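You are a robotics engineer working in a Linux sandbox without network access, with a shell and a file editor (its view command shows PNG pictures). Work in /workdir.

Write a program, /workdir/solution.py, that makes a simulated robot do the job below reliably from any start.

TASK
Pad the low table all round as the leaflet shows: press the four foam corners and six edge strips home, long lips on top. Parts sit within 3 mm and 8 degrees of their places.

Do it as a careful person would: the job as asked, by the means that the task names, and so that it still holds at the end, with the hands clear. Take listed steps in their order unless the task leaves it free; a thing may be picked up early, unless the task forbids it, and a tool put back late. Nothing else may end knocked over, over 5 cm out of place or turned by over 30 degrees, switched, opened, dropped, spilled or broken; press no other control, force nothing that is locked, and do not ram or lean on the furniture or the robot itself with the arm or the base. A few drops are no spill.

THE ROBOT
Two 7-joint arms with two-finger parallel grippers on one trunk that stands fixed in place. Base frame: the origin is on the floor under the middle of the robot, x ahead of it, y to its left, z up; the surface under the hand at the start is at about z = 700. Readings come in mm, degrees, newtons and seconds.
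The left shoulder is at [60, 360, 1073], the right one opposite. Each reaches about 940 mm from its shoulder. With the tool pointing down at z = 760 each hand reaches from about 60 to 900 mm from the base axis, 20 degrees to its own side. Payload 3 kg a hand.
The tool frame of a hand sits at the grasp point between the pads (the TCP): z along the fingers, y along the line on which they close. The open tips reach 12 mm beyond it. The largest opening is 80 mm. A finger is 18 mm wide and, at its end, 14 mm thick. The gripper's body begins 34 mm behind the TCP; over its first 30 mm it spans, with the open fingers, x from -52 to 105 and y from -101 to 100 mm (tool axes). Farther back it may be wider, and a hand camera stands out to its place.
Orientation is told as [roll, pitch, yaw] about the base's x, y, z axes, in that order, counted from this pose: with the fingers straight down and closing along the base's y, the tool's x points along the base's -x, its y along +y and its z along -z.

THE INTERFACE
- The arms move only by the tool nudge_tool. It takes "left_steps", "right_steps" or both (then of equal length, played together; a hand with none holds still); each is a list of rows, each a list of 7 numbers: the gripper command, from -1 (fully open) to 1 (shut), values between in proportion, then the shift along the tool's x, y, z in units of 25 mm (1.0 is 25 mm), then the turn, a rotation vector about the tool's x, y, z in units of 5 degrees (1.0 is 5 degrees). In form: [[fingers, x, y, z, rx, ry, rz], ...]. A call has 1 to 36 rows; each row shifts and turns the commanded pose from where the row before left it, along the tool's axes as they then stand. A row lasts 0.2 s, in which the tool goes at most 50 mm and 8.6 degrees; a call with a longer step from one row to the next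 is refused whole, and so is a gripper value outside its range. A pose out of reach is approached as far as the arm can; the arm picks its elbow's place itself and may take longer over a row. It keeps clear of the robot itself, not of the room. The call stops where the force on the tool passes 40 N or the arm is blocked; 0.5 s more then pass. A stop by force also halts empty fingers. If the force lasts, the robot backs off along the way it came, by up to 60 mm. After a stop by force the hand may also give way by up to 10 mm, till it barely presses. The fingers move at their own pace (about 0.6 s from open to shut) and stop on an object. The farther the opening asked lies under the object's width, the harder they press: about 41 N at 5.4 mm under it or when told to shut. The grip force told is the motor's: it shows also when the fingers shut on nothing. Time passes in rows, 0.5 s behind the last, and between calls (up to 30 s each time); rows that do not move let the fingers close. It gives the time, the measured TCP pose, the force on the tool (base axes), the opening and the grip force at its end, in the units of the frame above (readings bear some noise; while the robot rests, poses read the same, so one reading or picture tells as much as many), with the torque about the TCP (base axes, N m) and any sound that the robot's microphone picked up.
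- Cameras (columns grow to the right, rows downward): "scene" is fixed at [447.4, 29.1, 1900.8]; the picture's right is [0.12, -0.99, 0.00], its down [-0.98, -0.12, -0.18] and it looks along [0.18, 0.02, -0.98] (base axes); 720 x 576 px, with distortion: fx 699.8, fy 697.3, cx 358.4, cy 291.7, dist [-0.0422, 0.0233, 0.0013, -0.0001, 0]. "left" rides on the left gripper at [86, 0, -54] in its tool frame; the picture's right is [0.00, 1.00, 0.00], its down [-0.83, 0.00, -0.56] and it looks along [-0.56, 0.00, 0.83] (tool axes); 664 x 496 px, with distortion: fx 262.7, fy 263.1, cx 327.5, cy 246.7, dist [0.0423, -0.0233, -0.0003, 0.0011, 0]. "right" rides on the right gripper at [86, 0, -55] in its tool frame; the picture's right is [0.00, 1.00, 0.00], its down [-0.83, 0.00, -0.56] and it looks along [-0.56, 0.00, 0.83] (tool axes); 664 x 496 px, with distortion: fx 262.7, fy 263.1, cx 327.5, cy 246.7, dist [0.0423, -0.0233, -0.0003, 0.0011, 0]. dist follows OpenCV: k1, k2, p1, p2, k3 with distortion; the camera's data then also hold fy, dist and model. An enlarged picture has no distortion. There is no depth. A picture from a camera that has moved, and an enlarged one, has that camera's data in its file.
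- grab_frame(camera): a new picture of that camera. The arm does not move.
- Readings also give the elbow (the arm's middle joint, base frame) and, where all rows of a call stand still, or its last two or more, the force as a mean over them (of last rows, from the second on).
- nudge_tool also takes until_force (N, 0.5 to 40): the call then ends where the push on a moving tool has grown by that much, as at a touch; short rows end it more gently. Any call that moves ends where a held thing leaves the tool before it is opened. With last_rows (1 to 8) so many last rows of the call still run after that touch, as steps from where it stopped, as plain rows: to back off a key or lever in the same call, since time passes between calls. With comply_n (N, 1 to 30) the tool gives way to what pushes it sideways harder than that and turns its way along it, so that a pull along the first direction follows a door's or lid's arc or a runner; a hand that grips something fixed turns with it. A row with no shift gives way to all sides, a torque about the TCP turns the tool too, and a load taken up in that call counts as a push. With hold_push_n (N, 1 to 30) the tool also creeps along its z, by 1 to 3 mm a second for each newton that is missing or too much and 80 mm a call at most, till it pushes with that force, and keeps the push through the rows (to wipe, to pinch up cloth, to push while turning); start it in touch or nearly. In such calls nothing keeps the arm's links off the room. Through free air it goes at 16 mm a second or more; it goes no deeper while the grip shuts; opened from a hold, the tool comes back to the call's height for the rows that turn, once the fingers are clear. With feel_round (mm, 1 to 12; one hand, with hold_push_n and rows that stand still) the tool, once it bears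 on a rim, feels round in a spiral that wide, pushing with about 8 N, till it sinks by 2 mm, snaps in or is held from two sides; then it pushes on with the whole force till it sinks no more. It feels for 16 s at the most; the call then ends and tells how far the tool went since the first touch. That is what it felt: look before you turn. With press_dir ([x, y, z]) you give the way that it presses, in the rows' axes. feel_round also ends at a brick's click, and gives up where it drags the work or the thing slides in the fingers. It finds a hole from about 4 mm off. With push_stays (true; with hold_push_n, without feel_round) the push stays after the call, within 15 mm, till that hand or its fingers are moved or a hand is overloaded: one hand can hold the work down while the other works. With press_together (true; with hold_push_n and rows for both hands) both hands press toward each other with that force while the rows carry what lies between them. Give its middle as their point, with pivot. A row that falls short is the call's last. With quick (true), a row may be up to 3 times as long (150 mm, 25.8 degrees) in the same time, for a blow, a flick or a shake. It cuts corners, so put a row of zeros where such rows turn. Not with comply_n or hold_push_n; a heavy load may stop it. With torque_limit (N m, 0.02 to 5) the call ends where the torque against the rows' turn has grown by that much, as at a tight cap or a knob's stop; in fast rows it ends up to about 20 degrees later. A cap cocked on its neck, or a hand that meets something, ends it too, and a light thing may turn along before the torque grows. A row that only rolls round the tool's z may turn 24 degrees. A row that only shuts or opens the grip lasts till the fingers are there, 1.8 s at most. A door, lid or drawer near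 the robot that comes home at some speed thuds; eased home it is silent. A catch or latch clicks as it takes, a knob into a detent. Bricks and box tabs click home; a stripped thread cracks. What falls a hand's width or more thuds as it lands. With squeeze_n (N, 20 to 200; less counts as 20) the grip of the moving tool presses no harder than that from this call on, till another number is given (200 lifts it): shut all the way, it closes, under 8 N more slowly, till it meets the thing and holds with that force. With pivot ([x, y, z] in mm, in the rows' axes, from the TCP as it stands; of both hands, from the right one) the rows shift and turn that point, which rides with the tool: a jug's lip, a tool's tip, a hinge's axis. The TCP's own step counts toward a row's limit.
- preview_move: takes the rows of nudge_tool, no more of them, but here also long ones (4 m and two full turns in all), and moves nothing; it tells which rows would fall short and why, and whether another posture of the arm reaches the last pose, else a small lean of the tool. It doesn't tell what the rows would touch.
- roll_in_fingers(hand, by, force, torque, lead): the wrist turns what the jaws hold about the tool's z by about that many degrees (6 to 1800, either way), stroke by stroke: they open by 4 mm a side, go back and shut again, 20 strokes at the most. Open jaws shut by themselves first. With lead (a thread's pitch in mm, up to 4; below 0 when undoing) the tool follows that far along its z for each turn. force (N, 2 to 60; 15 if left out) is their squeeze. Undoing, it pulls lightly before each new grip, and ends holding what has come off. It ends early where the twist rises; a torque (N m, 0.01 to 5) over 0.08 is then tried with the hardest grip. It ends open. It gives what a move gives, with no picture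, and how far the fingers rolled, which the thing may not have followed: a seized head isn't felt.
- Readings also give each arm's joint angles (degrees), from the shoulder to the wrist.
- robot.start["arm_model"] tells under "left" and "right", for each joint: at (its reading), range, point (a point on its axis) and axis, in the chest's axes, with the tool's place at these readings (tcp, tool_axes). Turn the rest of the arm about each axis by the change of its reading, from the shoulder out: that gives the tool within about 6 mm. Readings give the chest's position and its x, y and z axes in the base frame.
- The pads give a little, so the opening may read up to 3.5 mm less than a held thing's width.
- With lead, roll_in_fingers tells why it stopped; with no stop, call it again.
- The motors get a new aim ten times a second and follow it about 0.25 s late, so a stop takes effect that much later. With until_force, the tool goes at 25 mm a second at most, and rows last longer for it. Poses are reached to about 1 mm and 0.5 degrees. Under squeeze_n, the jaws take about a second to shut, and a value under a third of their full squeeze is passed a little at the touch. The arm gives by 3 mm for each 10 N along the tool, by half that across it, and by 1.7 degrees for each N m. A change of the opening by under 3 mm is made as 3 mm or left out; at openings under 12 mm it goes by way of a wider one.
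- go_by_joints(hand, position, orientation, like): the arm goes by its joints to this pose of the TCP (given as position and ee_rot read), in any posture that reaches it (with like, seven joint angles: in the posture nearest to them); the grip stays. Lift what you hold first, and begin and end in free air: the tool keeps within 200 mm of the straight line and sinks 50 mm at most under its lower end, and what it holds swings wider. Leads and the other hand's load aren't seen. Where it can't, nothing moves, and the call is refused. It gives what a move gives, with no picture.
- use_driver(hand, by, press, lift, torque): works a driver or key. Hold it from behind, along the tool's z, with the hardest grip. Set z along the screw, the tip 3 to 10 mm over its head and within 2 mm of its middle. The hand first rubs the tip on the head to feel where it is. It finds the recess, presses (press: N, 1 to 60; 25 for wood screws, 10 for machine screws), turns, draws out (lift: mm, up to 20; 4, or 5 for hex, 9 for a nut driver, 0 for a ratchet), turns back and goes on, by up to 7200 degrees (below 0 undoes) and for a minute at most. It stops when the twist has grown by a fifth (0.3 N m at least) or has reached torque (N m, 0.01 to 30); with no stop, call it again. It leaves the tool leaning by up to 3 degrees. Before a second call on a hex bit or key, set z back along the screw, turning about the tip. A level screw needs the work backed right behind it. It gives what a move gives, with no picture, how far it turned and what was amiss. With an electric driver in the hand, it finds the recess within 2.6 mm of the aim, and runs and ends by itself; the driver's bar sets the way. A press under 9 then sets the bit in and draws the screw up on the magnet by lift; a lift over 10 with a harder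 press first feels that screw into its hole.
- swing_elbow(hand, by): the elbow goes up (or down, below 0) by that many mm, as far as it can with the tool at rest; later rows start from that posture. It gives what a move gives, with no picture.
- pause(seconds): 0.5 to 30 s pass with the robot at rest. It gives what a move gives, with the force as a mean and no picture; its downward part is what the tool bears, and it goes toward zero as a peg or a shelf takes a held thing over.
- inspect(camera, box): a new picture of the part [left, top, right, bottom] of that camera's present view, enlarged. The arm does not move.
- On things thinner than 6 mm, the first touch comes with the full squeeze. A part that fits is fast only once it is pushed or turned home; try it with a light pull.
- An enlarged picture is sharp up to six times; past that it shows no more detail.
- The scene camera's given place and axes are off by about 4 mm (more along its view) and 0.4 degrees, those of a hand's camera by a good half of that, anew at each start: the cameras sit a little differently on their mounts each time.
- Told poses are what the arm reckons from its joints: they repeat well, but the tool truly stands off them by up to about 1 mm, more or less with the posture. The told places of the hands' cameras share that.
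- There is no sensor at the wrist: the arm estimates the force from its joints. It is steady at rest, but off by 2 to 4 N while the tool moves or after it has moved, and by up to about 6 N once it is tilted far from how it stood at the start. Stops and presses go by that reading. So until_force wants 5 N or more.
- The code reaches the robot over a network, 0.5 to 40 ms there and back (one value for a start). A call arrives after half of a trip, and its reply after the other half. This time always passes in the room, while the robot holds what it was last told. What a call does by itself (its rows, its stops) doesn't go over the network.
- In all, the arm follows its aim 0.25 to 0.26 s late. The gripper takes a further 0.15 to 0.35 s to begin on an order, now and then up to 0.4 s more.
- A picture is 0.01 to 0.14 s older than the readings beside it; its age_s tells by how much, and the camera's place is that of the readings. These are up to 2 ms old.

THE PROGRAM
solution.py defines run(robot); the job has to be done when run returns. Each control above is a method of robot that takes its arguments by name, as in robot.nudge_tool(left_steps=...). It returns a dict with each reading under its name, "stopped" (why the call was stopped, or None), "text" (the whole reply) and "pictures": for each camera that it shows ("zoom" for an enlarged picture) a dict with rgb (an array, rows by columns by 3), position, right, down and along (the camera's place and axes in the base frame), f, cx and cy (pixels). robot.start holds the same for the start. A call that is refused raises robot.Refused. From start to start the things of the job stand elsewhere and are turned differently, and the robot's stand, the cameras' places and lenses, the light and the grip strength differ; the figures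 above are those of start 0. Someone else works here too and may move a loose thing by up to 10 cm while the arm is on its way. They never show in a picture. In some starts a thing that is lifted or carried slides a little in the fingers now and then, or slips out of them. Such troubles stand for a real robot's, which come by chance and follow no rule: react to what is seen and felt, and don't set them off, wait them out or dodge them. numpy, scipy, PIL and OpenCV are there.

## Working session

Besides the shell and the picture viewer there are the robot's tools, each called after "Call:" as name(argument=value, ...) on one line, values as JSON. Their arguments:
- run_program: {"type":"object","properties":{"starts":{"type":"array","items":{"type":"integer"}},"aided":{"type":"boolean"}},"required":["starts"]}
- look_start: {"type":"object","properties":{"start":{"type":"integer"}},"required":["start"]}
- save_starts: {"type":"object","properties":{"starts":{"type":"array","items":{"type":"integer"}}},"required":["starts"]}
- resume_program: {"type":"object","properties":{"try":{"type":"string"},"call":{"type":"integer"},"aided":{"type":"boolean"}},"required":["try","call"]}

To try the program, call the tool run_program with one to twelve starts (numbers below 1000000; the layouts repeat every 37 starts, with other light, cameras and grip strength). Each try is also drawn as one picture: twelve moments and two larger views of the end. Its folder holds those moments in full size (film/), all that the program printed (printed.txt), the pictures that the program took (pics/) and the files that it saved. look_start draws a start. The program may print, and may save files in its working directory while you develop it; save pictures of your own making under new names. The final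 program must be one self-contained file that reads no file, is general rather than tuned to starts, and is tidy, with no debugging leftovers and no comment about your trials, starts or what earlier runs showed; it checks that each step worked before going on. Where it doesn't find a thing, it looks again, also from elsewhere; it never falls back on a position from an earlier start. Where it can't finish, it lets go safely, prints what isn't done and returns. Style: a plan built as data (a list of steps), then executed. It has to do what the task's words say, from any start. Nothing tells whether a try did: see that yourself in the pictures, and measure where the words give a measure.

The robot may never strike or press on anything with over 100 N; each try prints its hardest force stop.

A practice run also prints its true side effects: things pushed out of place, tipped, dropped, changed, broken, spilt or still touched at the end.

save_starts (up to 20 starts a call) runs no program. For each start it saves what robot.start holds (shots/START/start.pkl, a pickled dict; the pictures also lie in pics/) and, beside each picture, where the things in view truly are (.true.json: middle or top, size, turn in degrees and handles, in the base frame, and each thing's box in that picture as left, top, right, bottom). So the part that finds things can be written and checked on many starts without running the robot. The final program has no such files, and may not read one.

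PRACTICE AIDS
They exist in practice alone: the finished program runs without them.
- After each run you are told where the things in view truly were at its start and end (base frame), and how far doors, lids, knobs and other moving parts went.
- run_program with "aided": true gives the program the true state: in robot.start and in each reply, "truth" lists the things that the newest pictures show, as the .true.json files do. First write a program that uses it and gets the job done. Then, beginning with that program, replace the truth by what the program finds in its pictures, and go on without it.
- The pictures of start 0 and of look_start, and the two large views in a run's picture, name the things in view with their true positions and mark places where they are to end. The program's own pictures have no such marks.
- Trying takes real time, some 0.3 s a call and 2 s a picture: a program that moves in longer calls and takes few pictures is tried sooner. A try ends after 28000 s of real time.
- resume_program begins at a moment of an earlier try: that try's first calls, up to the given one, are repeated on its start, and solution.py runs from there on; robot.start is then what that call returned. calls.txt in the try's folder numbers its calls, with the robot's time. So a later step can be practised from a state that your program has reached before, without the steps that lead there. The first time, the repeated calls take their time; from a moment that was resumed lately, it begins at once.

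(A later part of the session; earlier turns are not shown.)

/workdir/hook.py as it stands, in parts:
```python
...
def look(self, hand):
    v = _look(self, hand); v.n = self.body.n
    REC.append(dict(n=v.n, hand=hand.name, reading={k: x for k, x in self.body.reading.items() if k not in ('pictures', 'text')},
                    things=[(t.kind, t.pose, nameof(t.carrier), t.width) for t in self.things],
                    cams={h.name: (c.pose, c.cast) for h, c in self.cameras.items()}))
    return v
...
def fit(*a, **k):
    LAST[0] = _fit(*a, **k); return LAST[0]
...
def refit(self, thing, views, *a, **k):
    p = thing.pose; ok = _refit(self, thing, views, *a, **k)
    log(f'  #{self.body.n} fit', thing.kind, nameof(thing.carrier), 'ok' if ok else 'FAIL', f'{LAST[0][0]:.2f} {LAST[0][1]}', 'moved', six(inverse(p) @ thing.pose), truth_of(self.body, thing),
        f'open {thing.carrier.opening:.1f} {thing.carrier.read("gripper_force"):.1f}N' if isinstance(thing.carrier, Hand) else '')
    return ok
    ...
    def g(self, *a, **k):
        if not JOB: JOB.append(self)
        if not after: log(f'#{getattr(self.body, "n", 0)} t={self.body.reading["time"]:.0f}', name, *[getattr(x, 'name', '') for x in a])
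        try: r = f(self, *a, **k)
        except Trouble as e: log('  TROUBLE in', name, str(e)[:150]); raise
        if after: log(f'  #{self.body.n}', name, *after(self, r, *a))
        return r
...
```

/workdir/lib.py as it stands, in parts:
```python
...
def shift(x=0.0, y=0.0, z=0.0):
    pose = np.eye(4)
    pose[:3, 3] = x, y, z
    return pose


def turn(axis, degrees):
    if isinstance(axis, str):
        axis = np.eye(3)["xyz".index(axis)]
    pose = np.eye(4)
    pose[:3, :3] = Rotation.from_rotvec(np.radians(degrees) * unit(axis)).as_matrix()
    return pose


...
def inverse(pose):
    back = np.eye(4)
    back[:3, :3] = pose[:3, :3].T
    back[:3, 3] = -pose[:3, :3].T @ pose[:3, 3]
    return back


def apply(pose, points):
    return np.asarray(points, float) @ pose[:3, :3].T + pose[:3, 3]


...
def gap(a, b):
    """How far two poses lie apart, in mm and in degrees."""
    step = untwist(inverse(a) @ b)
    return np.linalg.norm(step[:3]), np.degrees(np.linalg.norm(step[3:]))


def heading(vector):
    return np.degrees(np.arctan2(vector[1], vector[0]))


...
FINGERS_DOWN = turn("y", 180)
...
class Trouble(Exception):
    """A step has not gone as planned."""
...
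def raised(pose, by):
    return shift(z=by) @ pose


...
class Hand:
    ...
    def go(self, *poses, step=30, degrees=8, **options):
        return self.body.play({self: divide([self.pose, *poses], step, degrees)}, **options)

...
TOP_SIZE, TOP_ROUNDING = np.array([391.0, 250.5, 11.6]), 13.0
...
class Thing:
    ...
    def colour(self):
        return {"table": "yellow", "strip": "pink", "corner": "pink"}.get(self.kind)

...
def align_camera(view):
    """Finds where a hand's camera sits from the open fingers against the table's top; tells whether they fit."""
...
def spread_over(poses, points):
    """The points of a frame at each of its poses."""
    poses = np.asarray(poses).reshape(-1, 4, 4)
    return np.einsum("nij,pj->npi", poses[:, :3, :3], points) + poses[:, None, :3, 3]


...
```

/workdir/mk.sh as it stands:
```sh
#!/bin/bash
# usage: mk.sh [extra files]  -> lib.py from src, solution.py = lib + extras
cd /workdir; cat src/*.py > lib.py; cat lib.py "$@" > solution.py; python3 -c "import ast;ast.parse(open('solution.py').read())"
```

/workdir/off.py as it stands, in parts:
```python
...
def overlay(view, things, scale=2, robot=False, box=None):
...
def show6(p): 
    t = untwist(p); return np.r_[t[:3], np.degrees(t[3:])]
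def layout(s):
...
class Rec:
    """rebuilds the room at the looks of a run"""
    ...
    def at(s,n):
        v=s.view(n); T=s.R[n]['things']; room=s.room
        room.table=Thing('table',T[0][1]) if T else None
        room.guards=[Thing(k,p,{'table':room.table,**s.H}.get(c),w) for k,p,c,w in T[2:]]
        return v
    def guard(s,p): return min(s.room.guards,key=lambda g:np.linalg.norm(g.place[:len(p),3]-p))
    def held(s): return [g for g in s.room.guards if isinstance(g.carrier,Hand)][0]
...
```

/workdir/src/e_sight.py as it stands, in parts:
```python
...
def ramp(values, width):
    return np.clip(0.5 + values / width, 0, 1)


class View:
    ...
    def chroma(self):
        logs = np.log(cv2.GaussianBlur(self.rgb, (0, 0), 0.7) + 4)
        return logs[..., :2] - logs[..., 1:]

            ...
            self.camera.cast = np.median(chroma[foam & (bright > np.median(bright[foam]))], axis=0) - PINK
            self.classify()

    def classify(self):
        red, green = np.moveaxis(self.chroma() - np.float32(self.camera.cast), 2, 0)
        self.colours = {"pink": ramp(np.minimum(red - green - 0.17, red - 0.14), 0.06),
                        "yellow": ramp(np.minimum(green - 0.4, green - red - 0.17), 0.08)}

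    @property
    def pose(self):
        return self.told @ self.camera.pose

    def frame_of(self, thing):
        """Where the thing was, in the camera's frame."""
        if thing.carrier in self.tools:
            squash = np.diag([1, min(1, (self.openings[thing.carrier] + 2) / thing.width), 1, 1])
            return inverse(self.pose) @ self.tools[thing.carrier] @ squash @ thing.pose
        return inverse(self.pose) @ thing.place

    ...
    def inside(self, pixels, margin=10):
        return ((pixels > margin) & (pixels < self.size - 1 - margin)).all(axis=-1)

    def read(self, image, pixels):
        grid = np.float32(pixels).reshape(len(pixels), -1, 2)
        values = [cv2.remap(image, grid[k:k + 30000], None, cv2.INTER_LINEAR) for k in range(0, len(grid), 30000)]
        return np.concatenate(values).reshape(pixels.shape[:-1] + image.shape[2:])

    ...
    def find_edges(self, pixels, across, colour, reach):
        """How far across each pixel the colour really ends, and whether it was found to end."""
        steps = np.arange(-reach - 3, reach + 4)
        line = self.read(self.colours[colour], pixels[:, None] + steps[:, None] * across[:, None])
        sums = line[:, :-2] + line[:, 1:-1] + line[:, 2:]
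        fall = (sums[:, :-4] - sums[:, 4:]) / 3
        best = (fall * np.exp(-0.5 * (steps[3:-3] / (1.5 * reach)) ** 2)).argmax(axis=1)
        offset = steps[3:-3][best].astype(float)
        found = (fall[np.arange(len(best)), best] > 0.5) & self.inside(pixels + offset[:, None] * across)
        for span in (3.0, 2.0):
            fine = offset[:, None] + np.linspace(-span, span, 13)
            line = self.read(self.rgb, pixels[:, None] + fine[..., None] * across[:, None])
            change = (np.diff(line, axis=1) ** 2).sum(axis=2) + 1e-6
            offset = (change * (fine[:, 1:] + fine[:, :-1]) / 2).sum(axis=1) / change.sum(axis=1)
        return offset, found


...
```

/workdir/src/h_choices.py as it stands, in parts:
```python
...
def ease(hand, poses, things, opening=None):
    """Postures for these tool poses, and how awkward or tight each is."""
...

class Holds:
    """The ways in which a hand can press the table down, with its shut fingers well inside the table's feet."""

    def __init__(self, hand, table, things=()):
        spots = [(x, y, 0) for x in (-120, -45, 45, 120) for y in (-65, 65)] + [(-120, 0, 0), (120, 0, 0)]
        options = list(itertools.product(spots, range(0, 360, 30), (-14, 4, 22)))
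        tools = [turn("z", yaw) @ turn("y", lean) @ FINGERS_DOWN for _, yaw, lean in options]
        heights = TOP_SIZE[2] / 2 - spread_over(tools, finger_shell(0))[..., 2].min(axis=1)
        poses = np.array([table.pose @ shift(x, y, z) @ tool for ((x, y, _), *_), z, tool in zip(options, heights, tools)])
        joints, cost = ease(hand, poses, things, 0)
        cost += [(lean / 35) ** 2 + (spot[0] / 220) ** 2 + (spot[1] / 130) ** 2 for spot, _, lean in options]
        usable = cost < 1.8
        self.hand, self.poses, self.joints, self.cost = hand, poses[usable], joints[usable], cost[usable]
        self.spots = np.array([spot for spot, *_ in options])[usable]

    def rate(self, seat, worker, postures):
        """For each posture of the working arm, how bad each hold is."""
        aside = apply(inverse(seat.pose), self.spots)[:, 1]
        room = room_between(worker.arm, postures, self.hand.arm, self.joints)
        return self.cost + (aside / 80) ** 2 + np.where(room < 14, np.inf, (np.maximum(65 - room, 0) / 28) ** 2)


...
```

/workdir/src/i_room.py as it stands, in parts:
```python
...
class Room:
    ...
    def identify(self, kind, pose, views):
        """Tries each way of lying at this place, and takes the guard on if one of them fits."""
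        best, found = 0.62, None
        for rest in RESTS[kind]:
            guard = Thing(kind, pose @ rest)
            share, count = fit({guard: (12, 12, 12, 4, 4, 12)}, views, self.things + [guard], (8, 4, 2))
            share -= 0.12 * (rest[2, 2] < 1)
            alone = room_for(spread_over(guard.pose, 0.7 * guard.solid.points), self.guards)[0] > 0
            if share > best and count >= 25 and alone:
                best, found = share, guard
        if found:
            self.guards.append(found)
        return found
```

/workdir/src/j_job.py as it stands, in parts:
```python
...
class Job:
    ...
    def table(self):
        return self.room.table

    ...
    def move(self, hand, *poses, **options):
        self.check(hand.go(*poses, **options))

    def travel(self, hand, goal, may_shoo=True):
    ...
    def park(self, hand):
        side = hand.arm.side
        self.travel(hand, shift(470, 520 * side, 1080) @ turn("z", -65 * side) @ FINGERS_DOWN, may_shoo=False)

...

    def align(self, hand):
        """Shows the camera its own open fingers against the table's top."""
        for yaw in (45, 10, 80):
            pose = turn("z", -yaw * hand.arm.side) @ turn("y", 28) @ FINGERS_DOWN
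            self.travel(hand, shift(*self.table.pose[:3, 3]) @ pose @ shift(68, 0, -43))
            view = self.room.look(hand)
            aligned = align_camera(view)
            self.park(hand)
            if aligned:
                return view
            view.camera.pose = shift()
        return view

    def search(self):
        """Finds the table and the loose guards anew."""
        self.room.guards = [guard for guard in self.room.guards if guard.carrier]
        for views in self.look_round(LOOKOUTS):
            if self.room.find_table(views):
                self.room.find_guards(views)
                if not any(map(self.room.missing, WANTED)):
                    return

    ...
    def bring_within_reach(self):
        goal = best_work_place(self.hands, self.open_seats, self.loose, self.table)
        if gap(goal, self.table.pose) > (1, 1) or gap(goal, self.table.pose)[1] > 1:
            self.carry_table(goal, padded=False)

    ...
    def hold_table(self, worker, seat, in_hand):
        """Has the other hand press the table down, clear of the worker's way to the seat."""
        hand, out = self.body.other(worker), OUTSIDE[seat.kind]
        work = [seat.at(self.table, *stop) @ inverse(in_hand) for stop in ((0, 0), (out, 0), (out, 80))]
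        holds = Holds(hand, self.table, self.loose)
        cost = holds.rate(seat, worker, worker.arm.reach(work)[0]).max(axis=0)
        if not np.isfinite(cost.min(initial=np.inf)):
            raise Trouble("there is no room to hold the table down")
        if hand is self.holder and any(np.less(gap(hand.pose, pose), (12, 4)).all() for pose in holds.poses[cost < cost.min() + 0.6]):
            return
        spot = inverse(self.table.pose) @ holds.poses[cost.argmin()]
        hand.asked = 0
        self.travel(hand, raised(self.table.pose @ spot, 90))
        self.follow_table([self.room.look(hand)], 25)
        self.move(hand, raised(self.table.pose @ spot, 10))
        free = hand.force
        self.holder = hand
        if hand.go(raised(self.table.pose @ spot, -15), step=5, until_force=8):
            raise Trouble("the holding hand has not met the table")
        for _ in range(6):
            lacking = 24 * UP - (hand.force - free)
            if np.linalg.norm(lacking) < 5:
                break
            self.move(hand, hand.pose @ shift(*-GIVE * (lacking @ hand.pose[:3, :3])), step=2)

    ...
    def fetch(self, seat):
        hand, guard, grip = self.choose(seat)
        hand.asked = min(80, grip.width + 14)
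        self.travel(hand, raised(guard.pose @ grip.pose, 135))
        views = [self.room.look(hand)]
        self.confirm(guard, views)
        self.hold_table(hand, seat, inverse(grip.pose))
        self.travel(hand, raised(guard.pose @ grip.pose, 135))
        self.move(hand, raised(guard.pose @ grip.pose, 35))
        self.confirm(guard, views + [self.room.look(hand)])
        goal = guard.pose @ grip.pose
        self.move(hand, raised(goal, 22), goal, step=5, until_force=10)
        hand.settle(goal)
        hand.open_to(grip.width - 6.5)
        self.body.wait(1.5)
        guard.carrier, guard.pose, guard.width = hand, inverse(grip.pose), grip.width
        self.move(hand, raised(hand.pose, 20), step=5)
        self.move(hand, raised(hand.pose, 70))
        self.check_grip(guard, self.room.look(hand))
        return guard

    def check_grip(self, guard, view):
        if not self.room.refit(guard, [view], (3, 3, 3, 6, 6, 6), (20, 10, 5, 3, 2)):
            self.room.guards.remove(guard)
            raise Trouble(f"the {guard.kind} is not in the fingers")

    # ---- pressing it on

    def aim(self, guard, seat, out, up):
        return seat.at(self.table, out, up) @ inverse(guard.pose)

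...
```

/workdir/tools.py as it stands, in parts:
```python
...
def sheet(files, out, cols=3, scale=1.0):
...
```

View /workdir/pics/a.png

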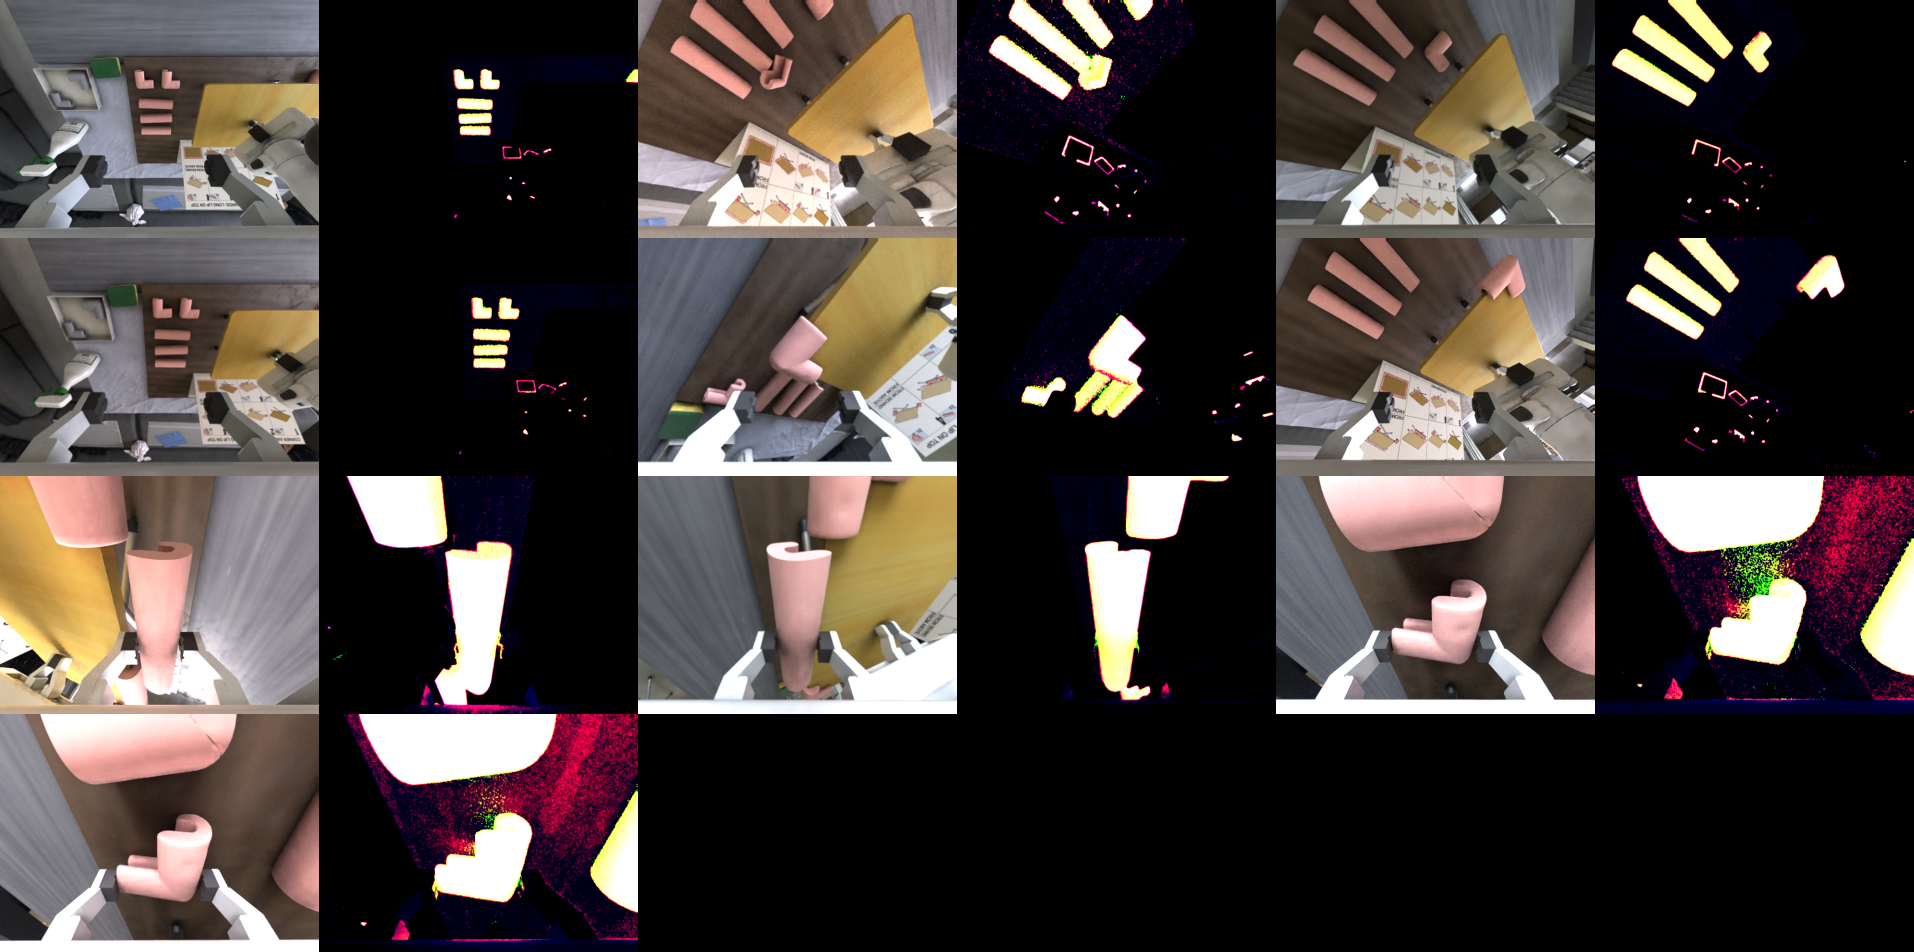

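```bash
cd /workdir; python3 - <<'E'
import re
s=open('src/e_sight.py').read()
old=s[s.index("    def classify(self):"):s.index("    @property\n    def pose(self):\n        return self.told")]
new='''    def classify(self):
        """How much each pixel, from 0 to 1, has the foam's and the table's colour."""
        cast = np.float32(self.camera.cast)
        red, green, blue = np.moveaxis(cv2.GaussianBlur(self.rgb, (0, 0), 0.8) * np.exp(cast[[0, 0, 1]] * [-1, 0, 1]), 2, 0)
        pink = np.float32(red - green - 0.8 * np.maximum(green - blue, 0))
        foam = pink[pink > 0.12 * green + 5]
        level = np.median(foam) if len(foam) > 200 else 0.25 * green.mean() + 5
        over_green, over_blue = np.moveaxis(self.chroma() - cast, 2, 0)
        self.colours = {"pink": np.clip(pink / np.float32(0.8 * level), 0, 1),
                        "yellow": ramp(np.minimum(over_blue - 0.4, over_blue - over_green - 0.17), 0.08)}

'''
s=s.replace(old,new)
s=s.replace('''        found = (fall[np.arange(len(best)), best] > 0.5) & self.inside(pixels + offset[:, None] * across)
''','''        fall, before = fall[np.arange(len(best)), best], sums[np.arange(len(best)), best] / 3
        found = (fall > np.maximum(0.5 * before, 0.25)) & self.inside(pixels + offset[:, None] * across)
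''')
open('src/e_sight.py','w').write(s)
E
./mk.sh hook.py; cat > t15.py <<'E'
from off import *
r=Rec('runs/019_start22'); ims=[]
for n,p in ((12,(566,-354)),(25,(566,-354)),(72,None)):
    v=r.at(n); g=r.guard(p) if p else r.held(); p0=g.pose
    print(fit({g:(8,8,4,1.5,1.5,6) if p else (3,3,3,6,6,6)},[v],r.room.things),show6(inverse(p0)@g.pose))
    ims+=[overlay(v,r.room.things,2,True,(170,60,520,400))]
sheet(ims,'pics/a.png',3,0.9)
E
python3 t15.py; cat t10.py; python3 t10.py
```

```text
(0.9042553191489362, 85) [-0.5 -1.1 -3.5  0.4  0.2 -0.2]
(0.9007633587786259, 118) [-0.9 -0.7 -0.1 -0.1  0.3 -0.3]
(0.6987951807228916, 58) [-1.1 -1.9 -0.3 -0.6  1.3 -0.8]
from off import *
import time,lib
np.set_printoptions(precision=1)
_fit=lib.fit; SH=[]
def f2(*a,**k):
    r=_fit(*a,**k); SH.append(round(r[0],2)); return r
lib.fit=f2
for s in (0,2,12,28,30,33):
    S,b,cams=views_of(f'runs/018_start{s}',s)
    T=[t for sh in S for t in sh['reading']['truth']]; T=list({(t['name'],tuple(t['centre'])):t for t in T}.values())
    A=[sh['view'] for sh in S if sh['tag']=='A']
    for v in A: v.learn_cast()
    for sh in S: sh['view'].classify()
    t0=time.time(); room=Room(b); print(s,room.find_table(A),[(c.cast*100).round() for c in cams.values()][:2])
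    for sh in S:
        if sh['tag']=='F0': align_camera(sh['view'])
    V=[sh['view'] for sh in S if sh['tag'] in('A','F0')]
    fit({room.table:[30,30,30,8,8,8],cams['left']:[.3]*6,cams['right']:[.3]*6},V,room.things)
    _id=room.identify
    def id2(kind,pose,views):
        SH.clear(); g=_id(kind,pose,views); t=g and near(T,kind,g.pose[:3,3])
        print('   ',kind,pose[:3,3],SH,g and show6(inverse(true_part(t))@g.pose)); return g
    room.identify=id2
    room.find_guards(V); print(round(time.time()-t0,1),'s')
0 True [array([-3., -8.]), array([-0., -4.])]
    strip [ 716.  -256.   730.1] [1.0, 0.44, 0.58, 0.82, 0.43, 0.91] [-0.8 -0.2  2.5 -0.7 -0.3 -0.5]
    strip [ 788.  -256.   730.1] [0.98, 0.53, 0.56, 0.81, 0.52, 0.9] [-0.8  0.2  2.  -0.6 -0.5 -0.9]
    strip [ 860.  -256.   730.1] [0.93, 0.71, 0.65, 0.87, 0.41, 0.89] [-0.7 -0.3  0.7  1.2 -1.2  0.2]
    strip [788.  420.  730.1] [0.82, 0.26, 0.47, 0.79, 0.39, 0.8] [-1.  -2.2  3.6 -0.3 -1.5 -0.3]
    strip [716.  420.  730.1] [0.94, 0.46, 0.58, 0.83, 0.52, 0.91] [-0.1 -1.8  2.8 -0.3 -0.8 -0.5]
    strip [860.  420.  730.1] [0.81, 0.58, 0.57, 0.8, 0.47, 0.86] [-1.6 -3.   3.7 -0.  -0.3  0.8]
    corner [ 620.  -312.   730.1] [0.97, 0.7] [ 0.4  0.5  1.7 -0.3 -0.1  0.2]
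    corner [ 620.  -208.   730.1] [0.93, 0.6] [-0.2  0.1  2.2 -0.1  0.4 -0.1]
    corner [620.  460.  730.1] [0.84, 0.57] [-1.2 -0.7  1.1  1.6 -0.7  0.5]
    corner [620.  360.  730.1] [0.97, 0.69] [-1.7  0.8  2.4  1.3 -0.  -0.2]
2.9 s
2 True [array([-2., -6.]), array([2., 0.])]
    strip [ 740.  -308.   737.1] [0.58, 1.0, 0.98, 0.89, 0.92, 0.8] [ 2.2 -2.3  2.5  2.5  1.3  1.1]
    strip [ 808.  -308.   737.1] [0.99, 0.5, 0.45, 0.86, 0.48, 0.96] [ 2.9 -3.1  2.2 -0.5  0.4 -0.2]
    strip [ 664.  -308.   737.1] [1.0, 0.79, 0.98, 0.89, 0.89, 0.86] [ 2.9 -2.8  0.7  1.9  1.5  0.6]
    strip [808.  368.  737.1] [1.0, 0.47, 0.56, 1.0, 0.51, 0.97] [-0.4  0.1  2.6 -0.7 -0.6 -0.4]
    strip [736.  368.  737.1] [0.97, 0.58, 0.97, 0.87, 0.69, 0.85] [-0.2 -0.   2.2 -1.  -0.3 -0.2]
    strip [660.  368.  737.1] [0.84, 0.99, 0.71, 0.96, 0.85, 0.82] [ 0.2  0.   1.4 -0.8 -1.4 -0. ]
    corner [ 568.  -356.   737.1] [0.86, 0.78] [-4.   0.1  0.   1.3  0.8 -0.1]
    corner [ 572.  -256.   737.1] [0.86, 0.76] [-4.5 -0.9 -2.4 -0.4  0.1  0. ]
    corner [564.  400.  737.1] [0.97, 0.81] [-1.   0.7  2.8 -0.4  0.2 -0.1]
    corner [572.  308.  737.1] [0.98, 0.68] [-1.4 -0.3  0.   0.7  1.   0.4]
2.9 s
12 True [array([-5., -3.]), array([-1.,  5.])]
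    strip [ 736. -204.  736.] [0.47, 1.0, 0.85, 0.62, 0.91, 0.51] [-0.4 -0.6  3.3 -1.4 -0.1 -0.9]
    strip [ 664. -208.  736.] [0.99, 0.51, 0.47, 0.72, 0.59, 0.86] [-0.1 -0.3  2.9 -0.1  0.6 -0. ]
    strip [664. 472. 736.] [0.53, 0.95, 0.64, 0.8, 0.79, 0.56] [ 0.5 -0.7  0.6  0.3 -0.5 -0.2]
    strip [736. 468. 736.] [0.94, 0.42, 0.57, 0.81, 0.44, 0.88] [ 1.2 -1.1 -0.  -0.6  0.  -0.5]
    strip [808. 468. 736.] [0.89, 0.45, 0.39, 0.77, 0.34, 0.87] [ 0.4 -1.9  1.6 -0.1 -0.6 -0.4]
    strip [ 808. -208.  736.] [0.98, 0.53, 0.54, 0.81, 0.5, 0.84] [ 0.3 -0.9  1.6 -0.  -1.3 -0.7]
    corner [ 568. -256.  736.] [0.92, 0.51] [-1.4  1.   1.7  0.2 -0.6 -0.2]
    corner [ 568. -156.  736.] [0.99, 0.73] [-2.2  0.5  1.2  0.3  0.8 -0.4]
    corner [568. 500. 736.] [0.88, 0.7] [-1.4  1.2  2.2  2.4 -0.3 -0.1]
    corner [568. 408. 736.] [0.94, 0.67] [-2.2  1.3  2.3  1.4  0.  -0.2]
2.9 s
28 True [array([-4., -4.]), array([-7., -6.])]
    strip [ 712.  -256.   729.2] [1.0, 0.49, 0.74, 0.91, 0.53, 0.95] [ 0.1 -1.7 -0.6  1.4  0.9  0.5]
    strip [788.  420.  729.2] [0.97, 0.59, 0.66, 0.89, 0.63, 0.91] [-1.4 -1.6  2.8  1.  -0.9  0.6]
    strip [716.  420.  729.2] [0.29, 0.79, 0.85, 0.62, 0.94, 0.55] [   0.8   -0.6    1.9 -123.4    1.1 -128.9]
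    strip [860.  420.  729.2] [0.96, 0.42, 0.55, 0.84, 0.51, 0.83] [-0.6 -1.1  0.7 -0.8 -0.5 -0.1]
    strip [ 788.  -256.   729.2] [0.46, 0.96, 0.87, 0.83, 0.89, 0.67] [ 0.1 -1.6  0.2  0.6  0.2 -0.2]
    strip [ 860.  -256.   729.2] [0.91, 0.8, 0.63, 0.8, 0.41, 0.83] [-0.1 -1.9  0.6  0.2 -0.9  0.4]
    corner [ 620.  -208.   729.2] [0.98, 0.78] [-1.2  0.5 -0.1  0.4  0.8 -0.2]
    corner [ 620.  -308.   729.2] [0.92, 0.66] [-1.   1.4 -0.5 -1.1  0.5  0.3]
    corner [620.  360.  729.2] [0.97, 0.38] [-1.6  1.5  1.4  1.2  0.1 -0.2]
    corner [620.  456.  729.2] [0.86, 0.54] [-0.7 -0.3 -0.1  1.5 -0.5  0.8]
2.8 s
30 True [array([-1., -2.]), array([-8., -4.])]
    strip [780.  516.  736.1] [0.93, 0.53, 0.61, 0.88, 0.5, 0.85] [-1.2  1.  -1.3 -2.8 -0.  -1.7]
    strip [712.  520.  736.1] [0.55, 0.93, 0.83, 0.89, 0.8, 0.67] [-1.6  0.9 -0.2 -3.1  0.4 -1.3]
    strip [ 708.  -152.   736.1] [0.93, 0.41, 0.89, 0.77, 0.68, 0.79] [-3.6  0.8  3.4 -0.3 -0.1 -0.4]
    strip [ 780.  -152.   736.1] [0.36, 0.97, 0.82, 0.79, 0.81, 0.49] [-4.1  1.2  2.9 -0.3 -0.2 -0.1]
    strip [852.  516.  736.1] [0.91, 0.5, 0.55, 0.82, 0.47, 0.84] [-0.4  0.9 -2.6 -2.2 -1.3 -1.7]
    strip [ 852.  -152.   736.1] [0.94, 0.57, 0.49, 0.89, 0.47, 0.77] [-5.4  1.6  3.5 -0.2 -0.2  0.1]
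    corner [ 616.  -200.   736.1] [0.97, 0.69] [ 3.3  0.6  4.7  0.5  0.5 -0.5]
    corner [ 616.  -104.   736.1] [0.99, 0.73] [ 2.   0.7  3.5  0.6 -0.5 -0.4]
    corner [616.  552.  736.1] [0.99, 0.56] [ 0.2  1.4 -0.8  1.4 -0.3 -0.2]
    corner [616.  456.  736.1] [0.88, 0.59] [-0.6  1.7  0.1  1.6  0.4 -0.2]
2.5 s
33 True [array([-2., -5.]), array([-1., -4.])]
    strip [ 736. -360.  737.] [0.56, 0.99, 0.86, 0.65, 0.84, 0.52] [-0.2 -0.4  2.1 -0.1  0.2 -0. ]
    strip [ 664. -360.  737.] [0.99, 0.59, 0.87, 0.78, 0.56, 0.84] [-0.  -1.1  1.8 -0.2  0.6 -0. ]
    strip [ 804. -356.  737.] [0.98, 0.54, 0.36, 0.83, 0.4, 0.9] [ 0.  -1.1  1.7 -0.4 -0.6 -0.2]
    strip [804. 312. 737.] [0.96, 0.37, 0.47, 0.71, 0.53, 0.85] [-0.6 -2.9  2.4  0.9 -0.4 -0.2]
    strip [732. 316. 737.] [0.93, 0.38, 0.6, 0.74, 0.41, 0.85] [ 0.  -2.3  1.  -0.   0.2 -0.4]
    strip [660. 316. 737.] [0.43, 0.94, 0.53, 0.8, 0.77, 0.49] [-0.  -1.9  0.9  0.1 -1.  -0.1]
    corner [ 568. -408.  737.] [0.97, 0.68] [-1.2  1.2  1.1  0.   0.1 -0.3]
    corner [ 568. -308.  737.] [0.98, 0.68] [-1.8  0.6  1.1  0.1  0.3 -0.2]
    corner [564. 348. 737.] [0.93, 0.76] [-1.3  1.3  2.2  0.6 -0.3 -1. ]
    corner [568. 256. 737.] [0.93, 0.62] [-1.7  0.7  1.3  1.4  1.9 -0.1]
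2.9 s
```

View /workdir/pics/a.png

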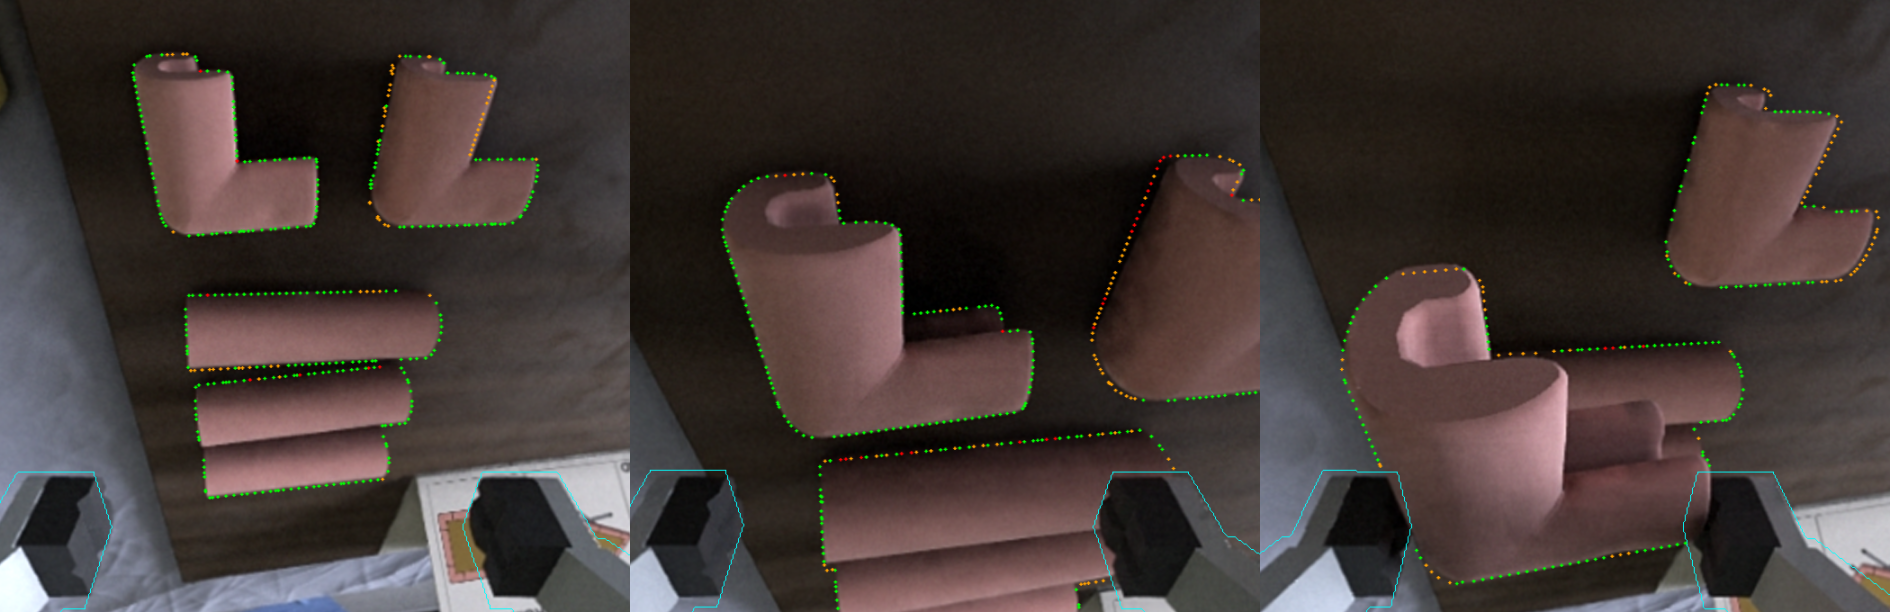

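```bash
cd /workdir; python3 - <<'E'
s=open('src/j_job.py').read()
old=s[s.index("    def align(self, hand):"):s.index("    def search(self):")]
new='''    def align(self, hand):
        """Shows the camera its own open fingers against the table's top."""
        for pose in backdrop_poses(hand, self.table)[:3]:
            self.travel(hand, pose)
            view = self.room.look(hand)
            aligned = align_camera(view)
            self.park(hand)
            if aligned:
                return view
            view.camera.pose = shift()
        raise Trouble(f"the {hand.name} camera does not see its own fingers")

'''
s=s.replace(old,new)
s=s.replace('''        if gap(goal, self.table.pose) > (1, 1) or gap(goal, self.table.pose)[1] > 1:
''','''        if max(gap(goal, self.table.pose)) > 1:
''')
s=s.replace('''        self.move(hand, raised(self.table.pose @ spot, 10))
        free = hand.force
        self.holder = hand
        if hand.go(raised(self.table.pose @ spot, -15), step=5, until_force=8):
''','''        self.move(hand, raised(self.table.pose @ spot, 25), raised(self.table.pose @ spot, 7))
        free = hand.force
        self.holder = hand
        if hand.go(raised(self.table.pose @ spot, -15), step=1.6, until_force=8):
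''')
s=s.replace('''        self.move(hand, raised(hand.pose, 70))
        self.check_grip(guard, self.room.look(hand))
        return guard

    def check_grip(self, guard, view):
        if not self.room.refit(guard, [view], (3, 3, 3, 6, 6, 6), (20, 10, 5, 3, 2)):
            self.room.guards.remove(guard)
            raise Trouble(f"the {guard.kind} is not in the fingers")
''','''        self.move(hand, raised(hand.pose, 70))
        self.feel_grip(guard)
        return guard

    def feel_grip(self, guard):
        if guard.carrier.read("gripper_force") < 0.7:
            self.room.guards.remove(guard)
            raise Trouble(f"the {guard.kind} is not in the fingers")

    def check_grip(self, guard, view):
        self.feel_grip(guard)
        self.room.refit(guard, [view], (3, 3, 3, 6, 6, 6), (20, 10, 5, 3, 2))
''')
open('src/j_job.py','w').write(s)

s=open('src/h_choices.py').read()
s=s.replace('''class Holds:
''','''def backdrop_poses(hand, table):
    """Tool poses in which the hand's camera sees the open fingers against the table's top, the easiest first."""
    poses = np.array([shift(*apply(table.pose, (x, y, 0))) @ turn("z", yaw) @ turn("y", pitch) @ FINGERS_DOWN @ shift(68, 0, -43)
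                      for x, y, yaw, pitch in itertools.product((-60, 0, 60), (-30, 0, 30), range(-105, 106, 15), (28, 12))])
    rims = [(0, y, z) for y in (-70, 70) for z in (-22, 14)]
    eyes, rims = np.split(spread_over(inverse(table.pose) @ poses, [(86, 0, -54), *rims]), [1], axis=1)
    behind = eyes + (rims - eyes) * eyes[..., 2:] / (eyes - rims)[..., 2:]
    beyond = np.maximum(np.abs(behind[..., :2]) - TOP_SIZE[:2] / 2, 0).sum(axis=(1, 2))
    cost = ease(hand, poses, [table], 80)[1] + (beyond / 40) ** 2
    return [poses[k] for k in np.argsort(cost) if np.isfinite(cost[k])]


class Holds:
''')
open('src/h_choices.py','w').write(s)
s=open('src/i_room.py').read()
s=s.replace("share -= 0.12 * (rest[2, 2] < 1)","share -= 0.25 * (rest[2, 2] < 1)")
open('src/i_room.py','w').write(s)
E
./mk.sh hook.py; cat > t16.py <<'E'
from off import *
for s in (0,5,22,36,12,33):
    T,G,b=layout(s)
    for h in b.hands:
        P=backdrop_poses(h,T); p=P[0]
        print(s,h.name,len(P),p[:3,3],round(heading(p[:3,1])-90),round(np.degrees(np.arccos(-p[2,2]))),ease(h,p,[T],80)[1])
E
time python3 t16.py
```

```text
0 left 257 [529.1  43.5 917.1] 60 28 [0.]
0 right 229 [529.6 142.6 917.1] -60 28 [0.]
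5 left 255 [625.5 159.9 925.1] -30 28 [0.]
5 right 197 [580.1  -8.8 911.4] 30 12 [0.]
22 left 249 [461.8  65.6 917.1] -45 28 [0.]
22 right 240 [452.5  94.2 917.1] -45 28 [0.]
36 left 248 [651.8  -8.2 925.1] 45 28 [0.]
36 right 129 [630.1  -8.8 911.4] 30 12 [0.]
12 left 260 [540.1 203.5 924.1] -75 28 [0.]
12 right 206 [530.5 199.5 924.1] -60 28 [0.]
33 left 219 [559.  -25.2 925.1] -75 28 [0.]
33 right 256 [ 699.  -114.8  925.1] -255 28 [0.]
real	0m2.033s
user	0m1.722s
sys	0m0.201s
```

```bash
cd /workdir; python3 - <<'E'
s=open('src/h_choices.py').read()
old=s[s.index("    poses = np.array([shift(*apply(table.pose, (x, y, 0)))"):s.index("    rims = [")]
new='''    options = list(itertools.product((-60, 0, 60), (-30, 0, 30), range(-90, 91, 15), (28, 12)))
    poses = np.array([shift(*apply(table.pose, (x, y, 0))) @ turn("z", yaw) @ turn("y", pitch) @ FINGERS_DOWN
                      @ shift(68, 0, -43) for x, y, yaw, pitch in options])
'''
s=s.replace(old,new)
s=s.replace('''[1] + (beyond / 40) ** 2
''','''[1] + (beyond / 40) ** 2
    cost += [(np.hypot(x, y) / 300) ** 2 + (yaw / 300) ** 2 for x, y, yaw, _ in options]
''')
open('src/h_choices.py','w').write(s)
E
./mk.sh hook.py
```

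```text
(no output)
```

Call:
run_program(starts=[22,36], aided=true)

```text
start 22: the program ran to its end; ended at 338 s after 276 calls; force stops 0; side effects: low table is still touched; low strip1 is still touched; picture: runs/020_start22/film.png
truly, at the start (base frame, mm): low table middle [547.0, 56.0, 780.0], turned 18.0 degrees; foam corner piece middle [568.0, 305.0, 732.0], turned 41.0 degrees; foam corner piece middle [567.0, -256.0, 732.0], turned 44.0 degrees; foam corner piece middle [567.0, -354.0, 732.0], turned 47.0 degrees; foam corner piece middle [566.0, 399.0, 732.0], turned 50.0 degrees; foam edge strip middle [661.0, 365.0, 732.0], turned -88.0 degrees; foam edge strip middle [661.0, -305.0, 732.0], turned -93.0 degrees; foam edge strip middle [733.0, 365.0, 732.0], turned -91.0 degrees; foam edge strip middle [733.0, -305.0, 732.0], turned -88.0 degrees; foam edge strip middle [805.0, 365.0, 732.0], turned -93.0 degrees; foam edge strip middle [805.0, -305.0, 732.0], turned -91.0 degrees
truly, at the end (base frame, mm): low table middle [552.0, 67.0, 780.0], turned 17.0 degrees; foam corner piece middle [410.0, -93.0, 837.0], turned -28.0 degrees; foam corner piece middle [753.0, 16.0, 857.0], turned 63.0 degrees; foam edge strip middle [663.0, -66.0, 854.0], turned 18.0 degrees; foam edge strip middle [733.0, 365.0, 732.0], turned -91.0 degrees; foam edge strip middle [733.0, -304.0, 732.0], turned -88.0 degrees; foam edge strip middle [805.0, 365.0, 732.0], turned -93.0 degrees; foam edge strip middle [805.0, -305.0, 732.0], turned -91.0 degrees; dark work board middle [785.0, 30.0, 707.0], turned -90.0 degrees; guard leaflet middle [979.0, 30.0, 848.0], turned -90.0 degrees
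press on the other corner of the first long side: the corner has not snapped on
press on the other corner of the first long side: the table is not where it was
press on one strip of the first long side: the strip is not where it was
press on one strip of the first long side: the table is not where it was
press on one strip of the first long side: the table is not where it was
press on one strip of the first long side: the table is not where it was
Not done: press on one strip of the first long side; press on the other strip of the first long side; press on one corner of the second long side; press on the other corner of the second long side; press on the strip of one short side; press on the strip of the other short side; press on one strip of the second long side; press on the other strip of the second long side; put the table back; take the hands away

start 36: the program ran to its end; ended at 306 s after 234 calls; force stops 2, the hardest at 40 N; side effects: low table is still touched; low guard0 is still touched; picture: runs/020_start36/film.png
truly, at the start (base frame, mm): low table middle [710.0, 80.0, 788.0], turned -90.0 degrees; foam corner piece middle [618.0, 355.0, 732.0], turned 41.0 degrees; foam corner piece middle [617.0, -206.0, 732.0], turned 44.0 degrees; foam corner piece middle [617.0, -304.0, 732.0], turned 47.0 degrees; foam corner piece middle [616.0, 449.0, 732.0], turned 50.0 degrees; foam edge strip middle [711.0, 415.0, 732.0], turned -88.0 degrees; foam edge strip middle [711.0, -255.0, 732.0], turned -93.0 degrees; foam edge strip middle [783.0, 415.0, 732.0], turned -91.0 degrees; foam edge strip middle [783.0, -255.0, 732.0], turned -88.0 degrees; foam edge strip middle [855.0, 415.0, 732.0], turned -93.0 degrees; foam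 edge strip middle [855.0, -255.0, 732.0], turned -91.0 degrees; sponge middle [572.0, -435.0, 716.0]
truly, at the end (base frame, mm): low table middle [547.0, 65.0, 781.0], turned -82.0 degrees; foam corner piece middle [640.0, 278.0, 863.0], turned 143.0 degrees; foam corner piece middle [617.0, -206.0, 732.0], turned 44.0 degrees; foam corner piece middle [617.0, -304.0, 732.0], turned 47.0 degrees; foam corner piece middle [651.0, 318.0, 732.0], turned -139.0 degrees; foam edge strip middle [711.0, 415.0, 732.0], turned -88.0 degrees; foam edge strip middle [711.0, -255.0, 732.0], turned -93.0 degrees; foam edge strip middle [783.0, 415.0, 732.0], turned -91.0 degrees; foam edge strip middle [783.0, -255.0, 732.0], turned -88.0 degrees; foam edge strip middle [855.0, 415.0, 732.0], turned -93.0 degrees; foam edge strip middle [855.0, -255.0, 732.0], turned -91.0 degrees; dark work board middle [835.0, 80.0, 707.0], turned -90.0 degrees; guard leaflet middle [1029.0, 80.0, 848.0], turned -90.0 degrees
truly, parts that move: spray bottle trigger turns from 0 (shut) to 20 (open) degrees: -0 at the start, -0 to -0 on the way, -0 at the end
press on one corner of the first long side: the corner is not in the fingers
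press on one corner of the first long side: the corner has not snapped on
press on one corner of the first long side: the corner has not snapped on
press on one corner of the first long side: the corner has not snapped on
Not done: press on one corner of the first long side; press on the other corner of the first long side; press on one strip of the first long side; press on the other strip of the first long side; press on one corner of the second long side; press on the other corner of the second long side; press on the strip of one short side; press on the strip of the other short side; press on one strip of the second long side; press on the other strip of the second long side; put the table back; take the hands away
```

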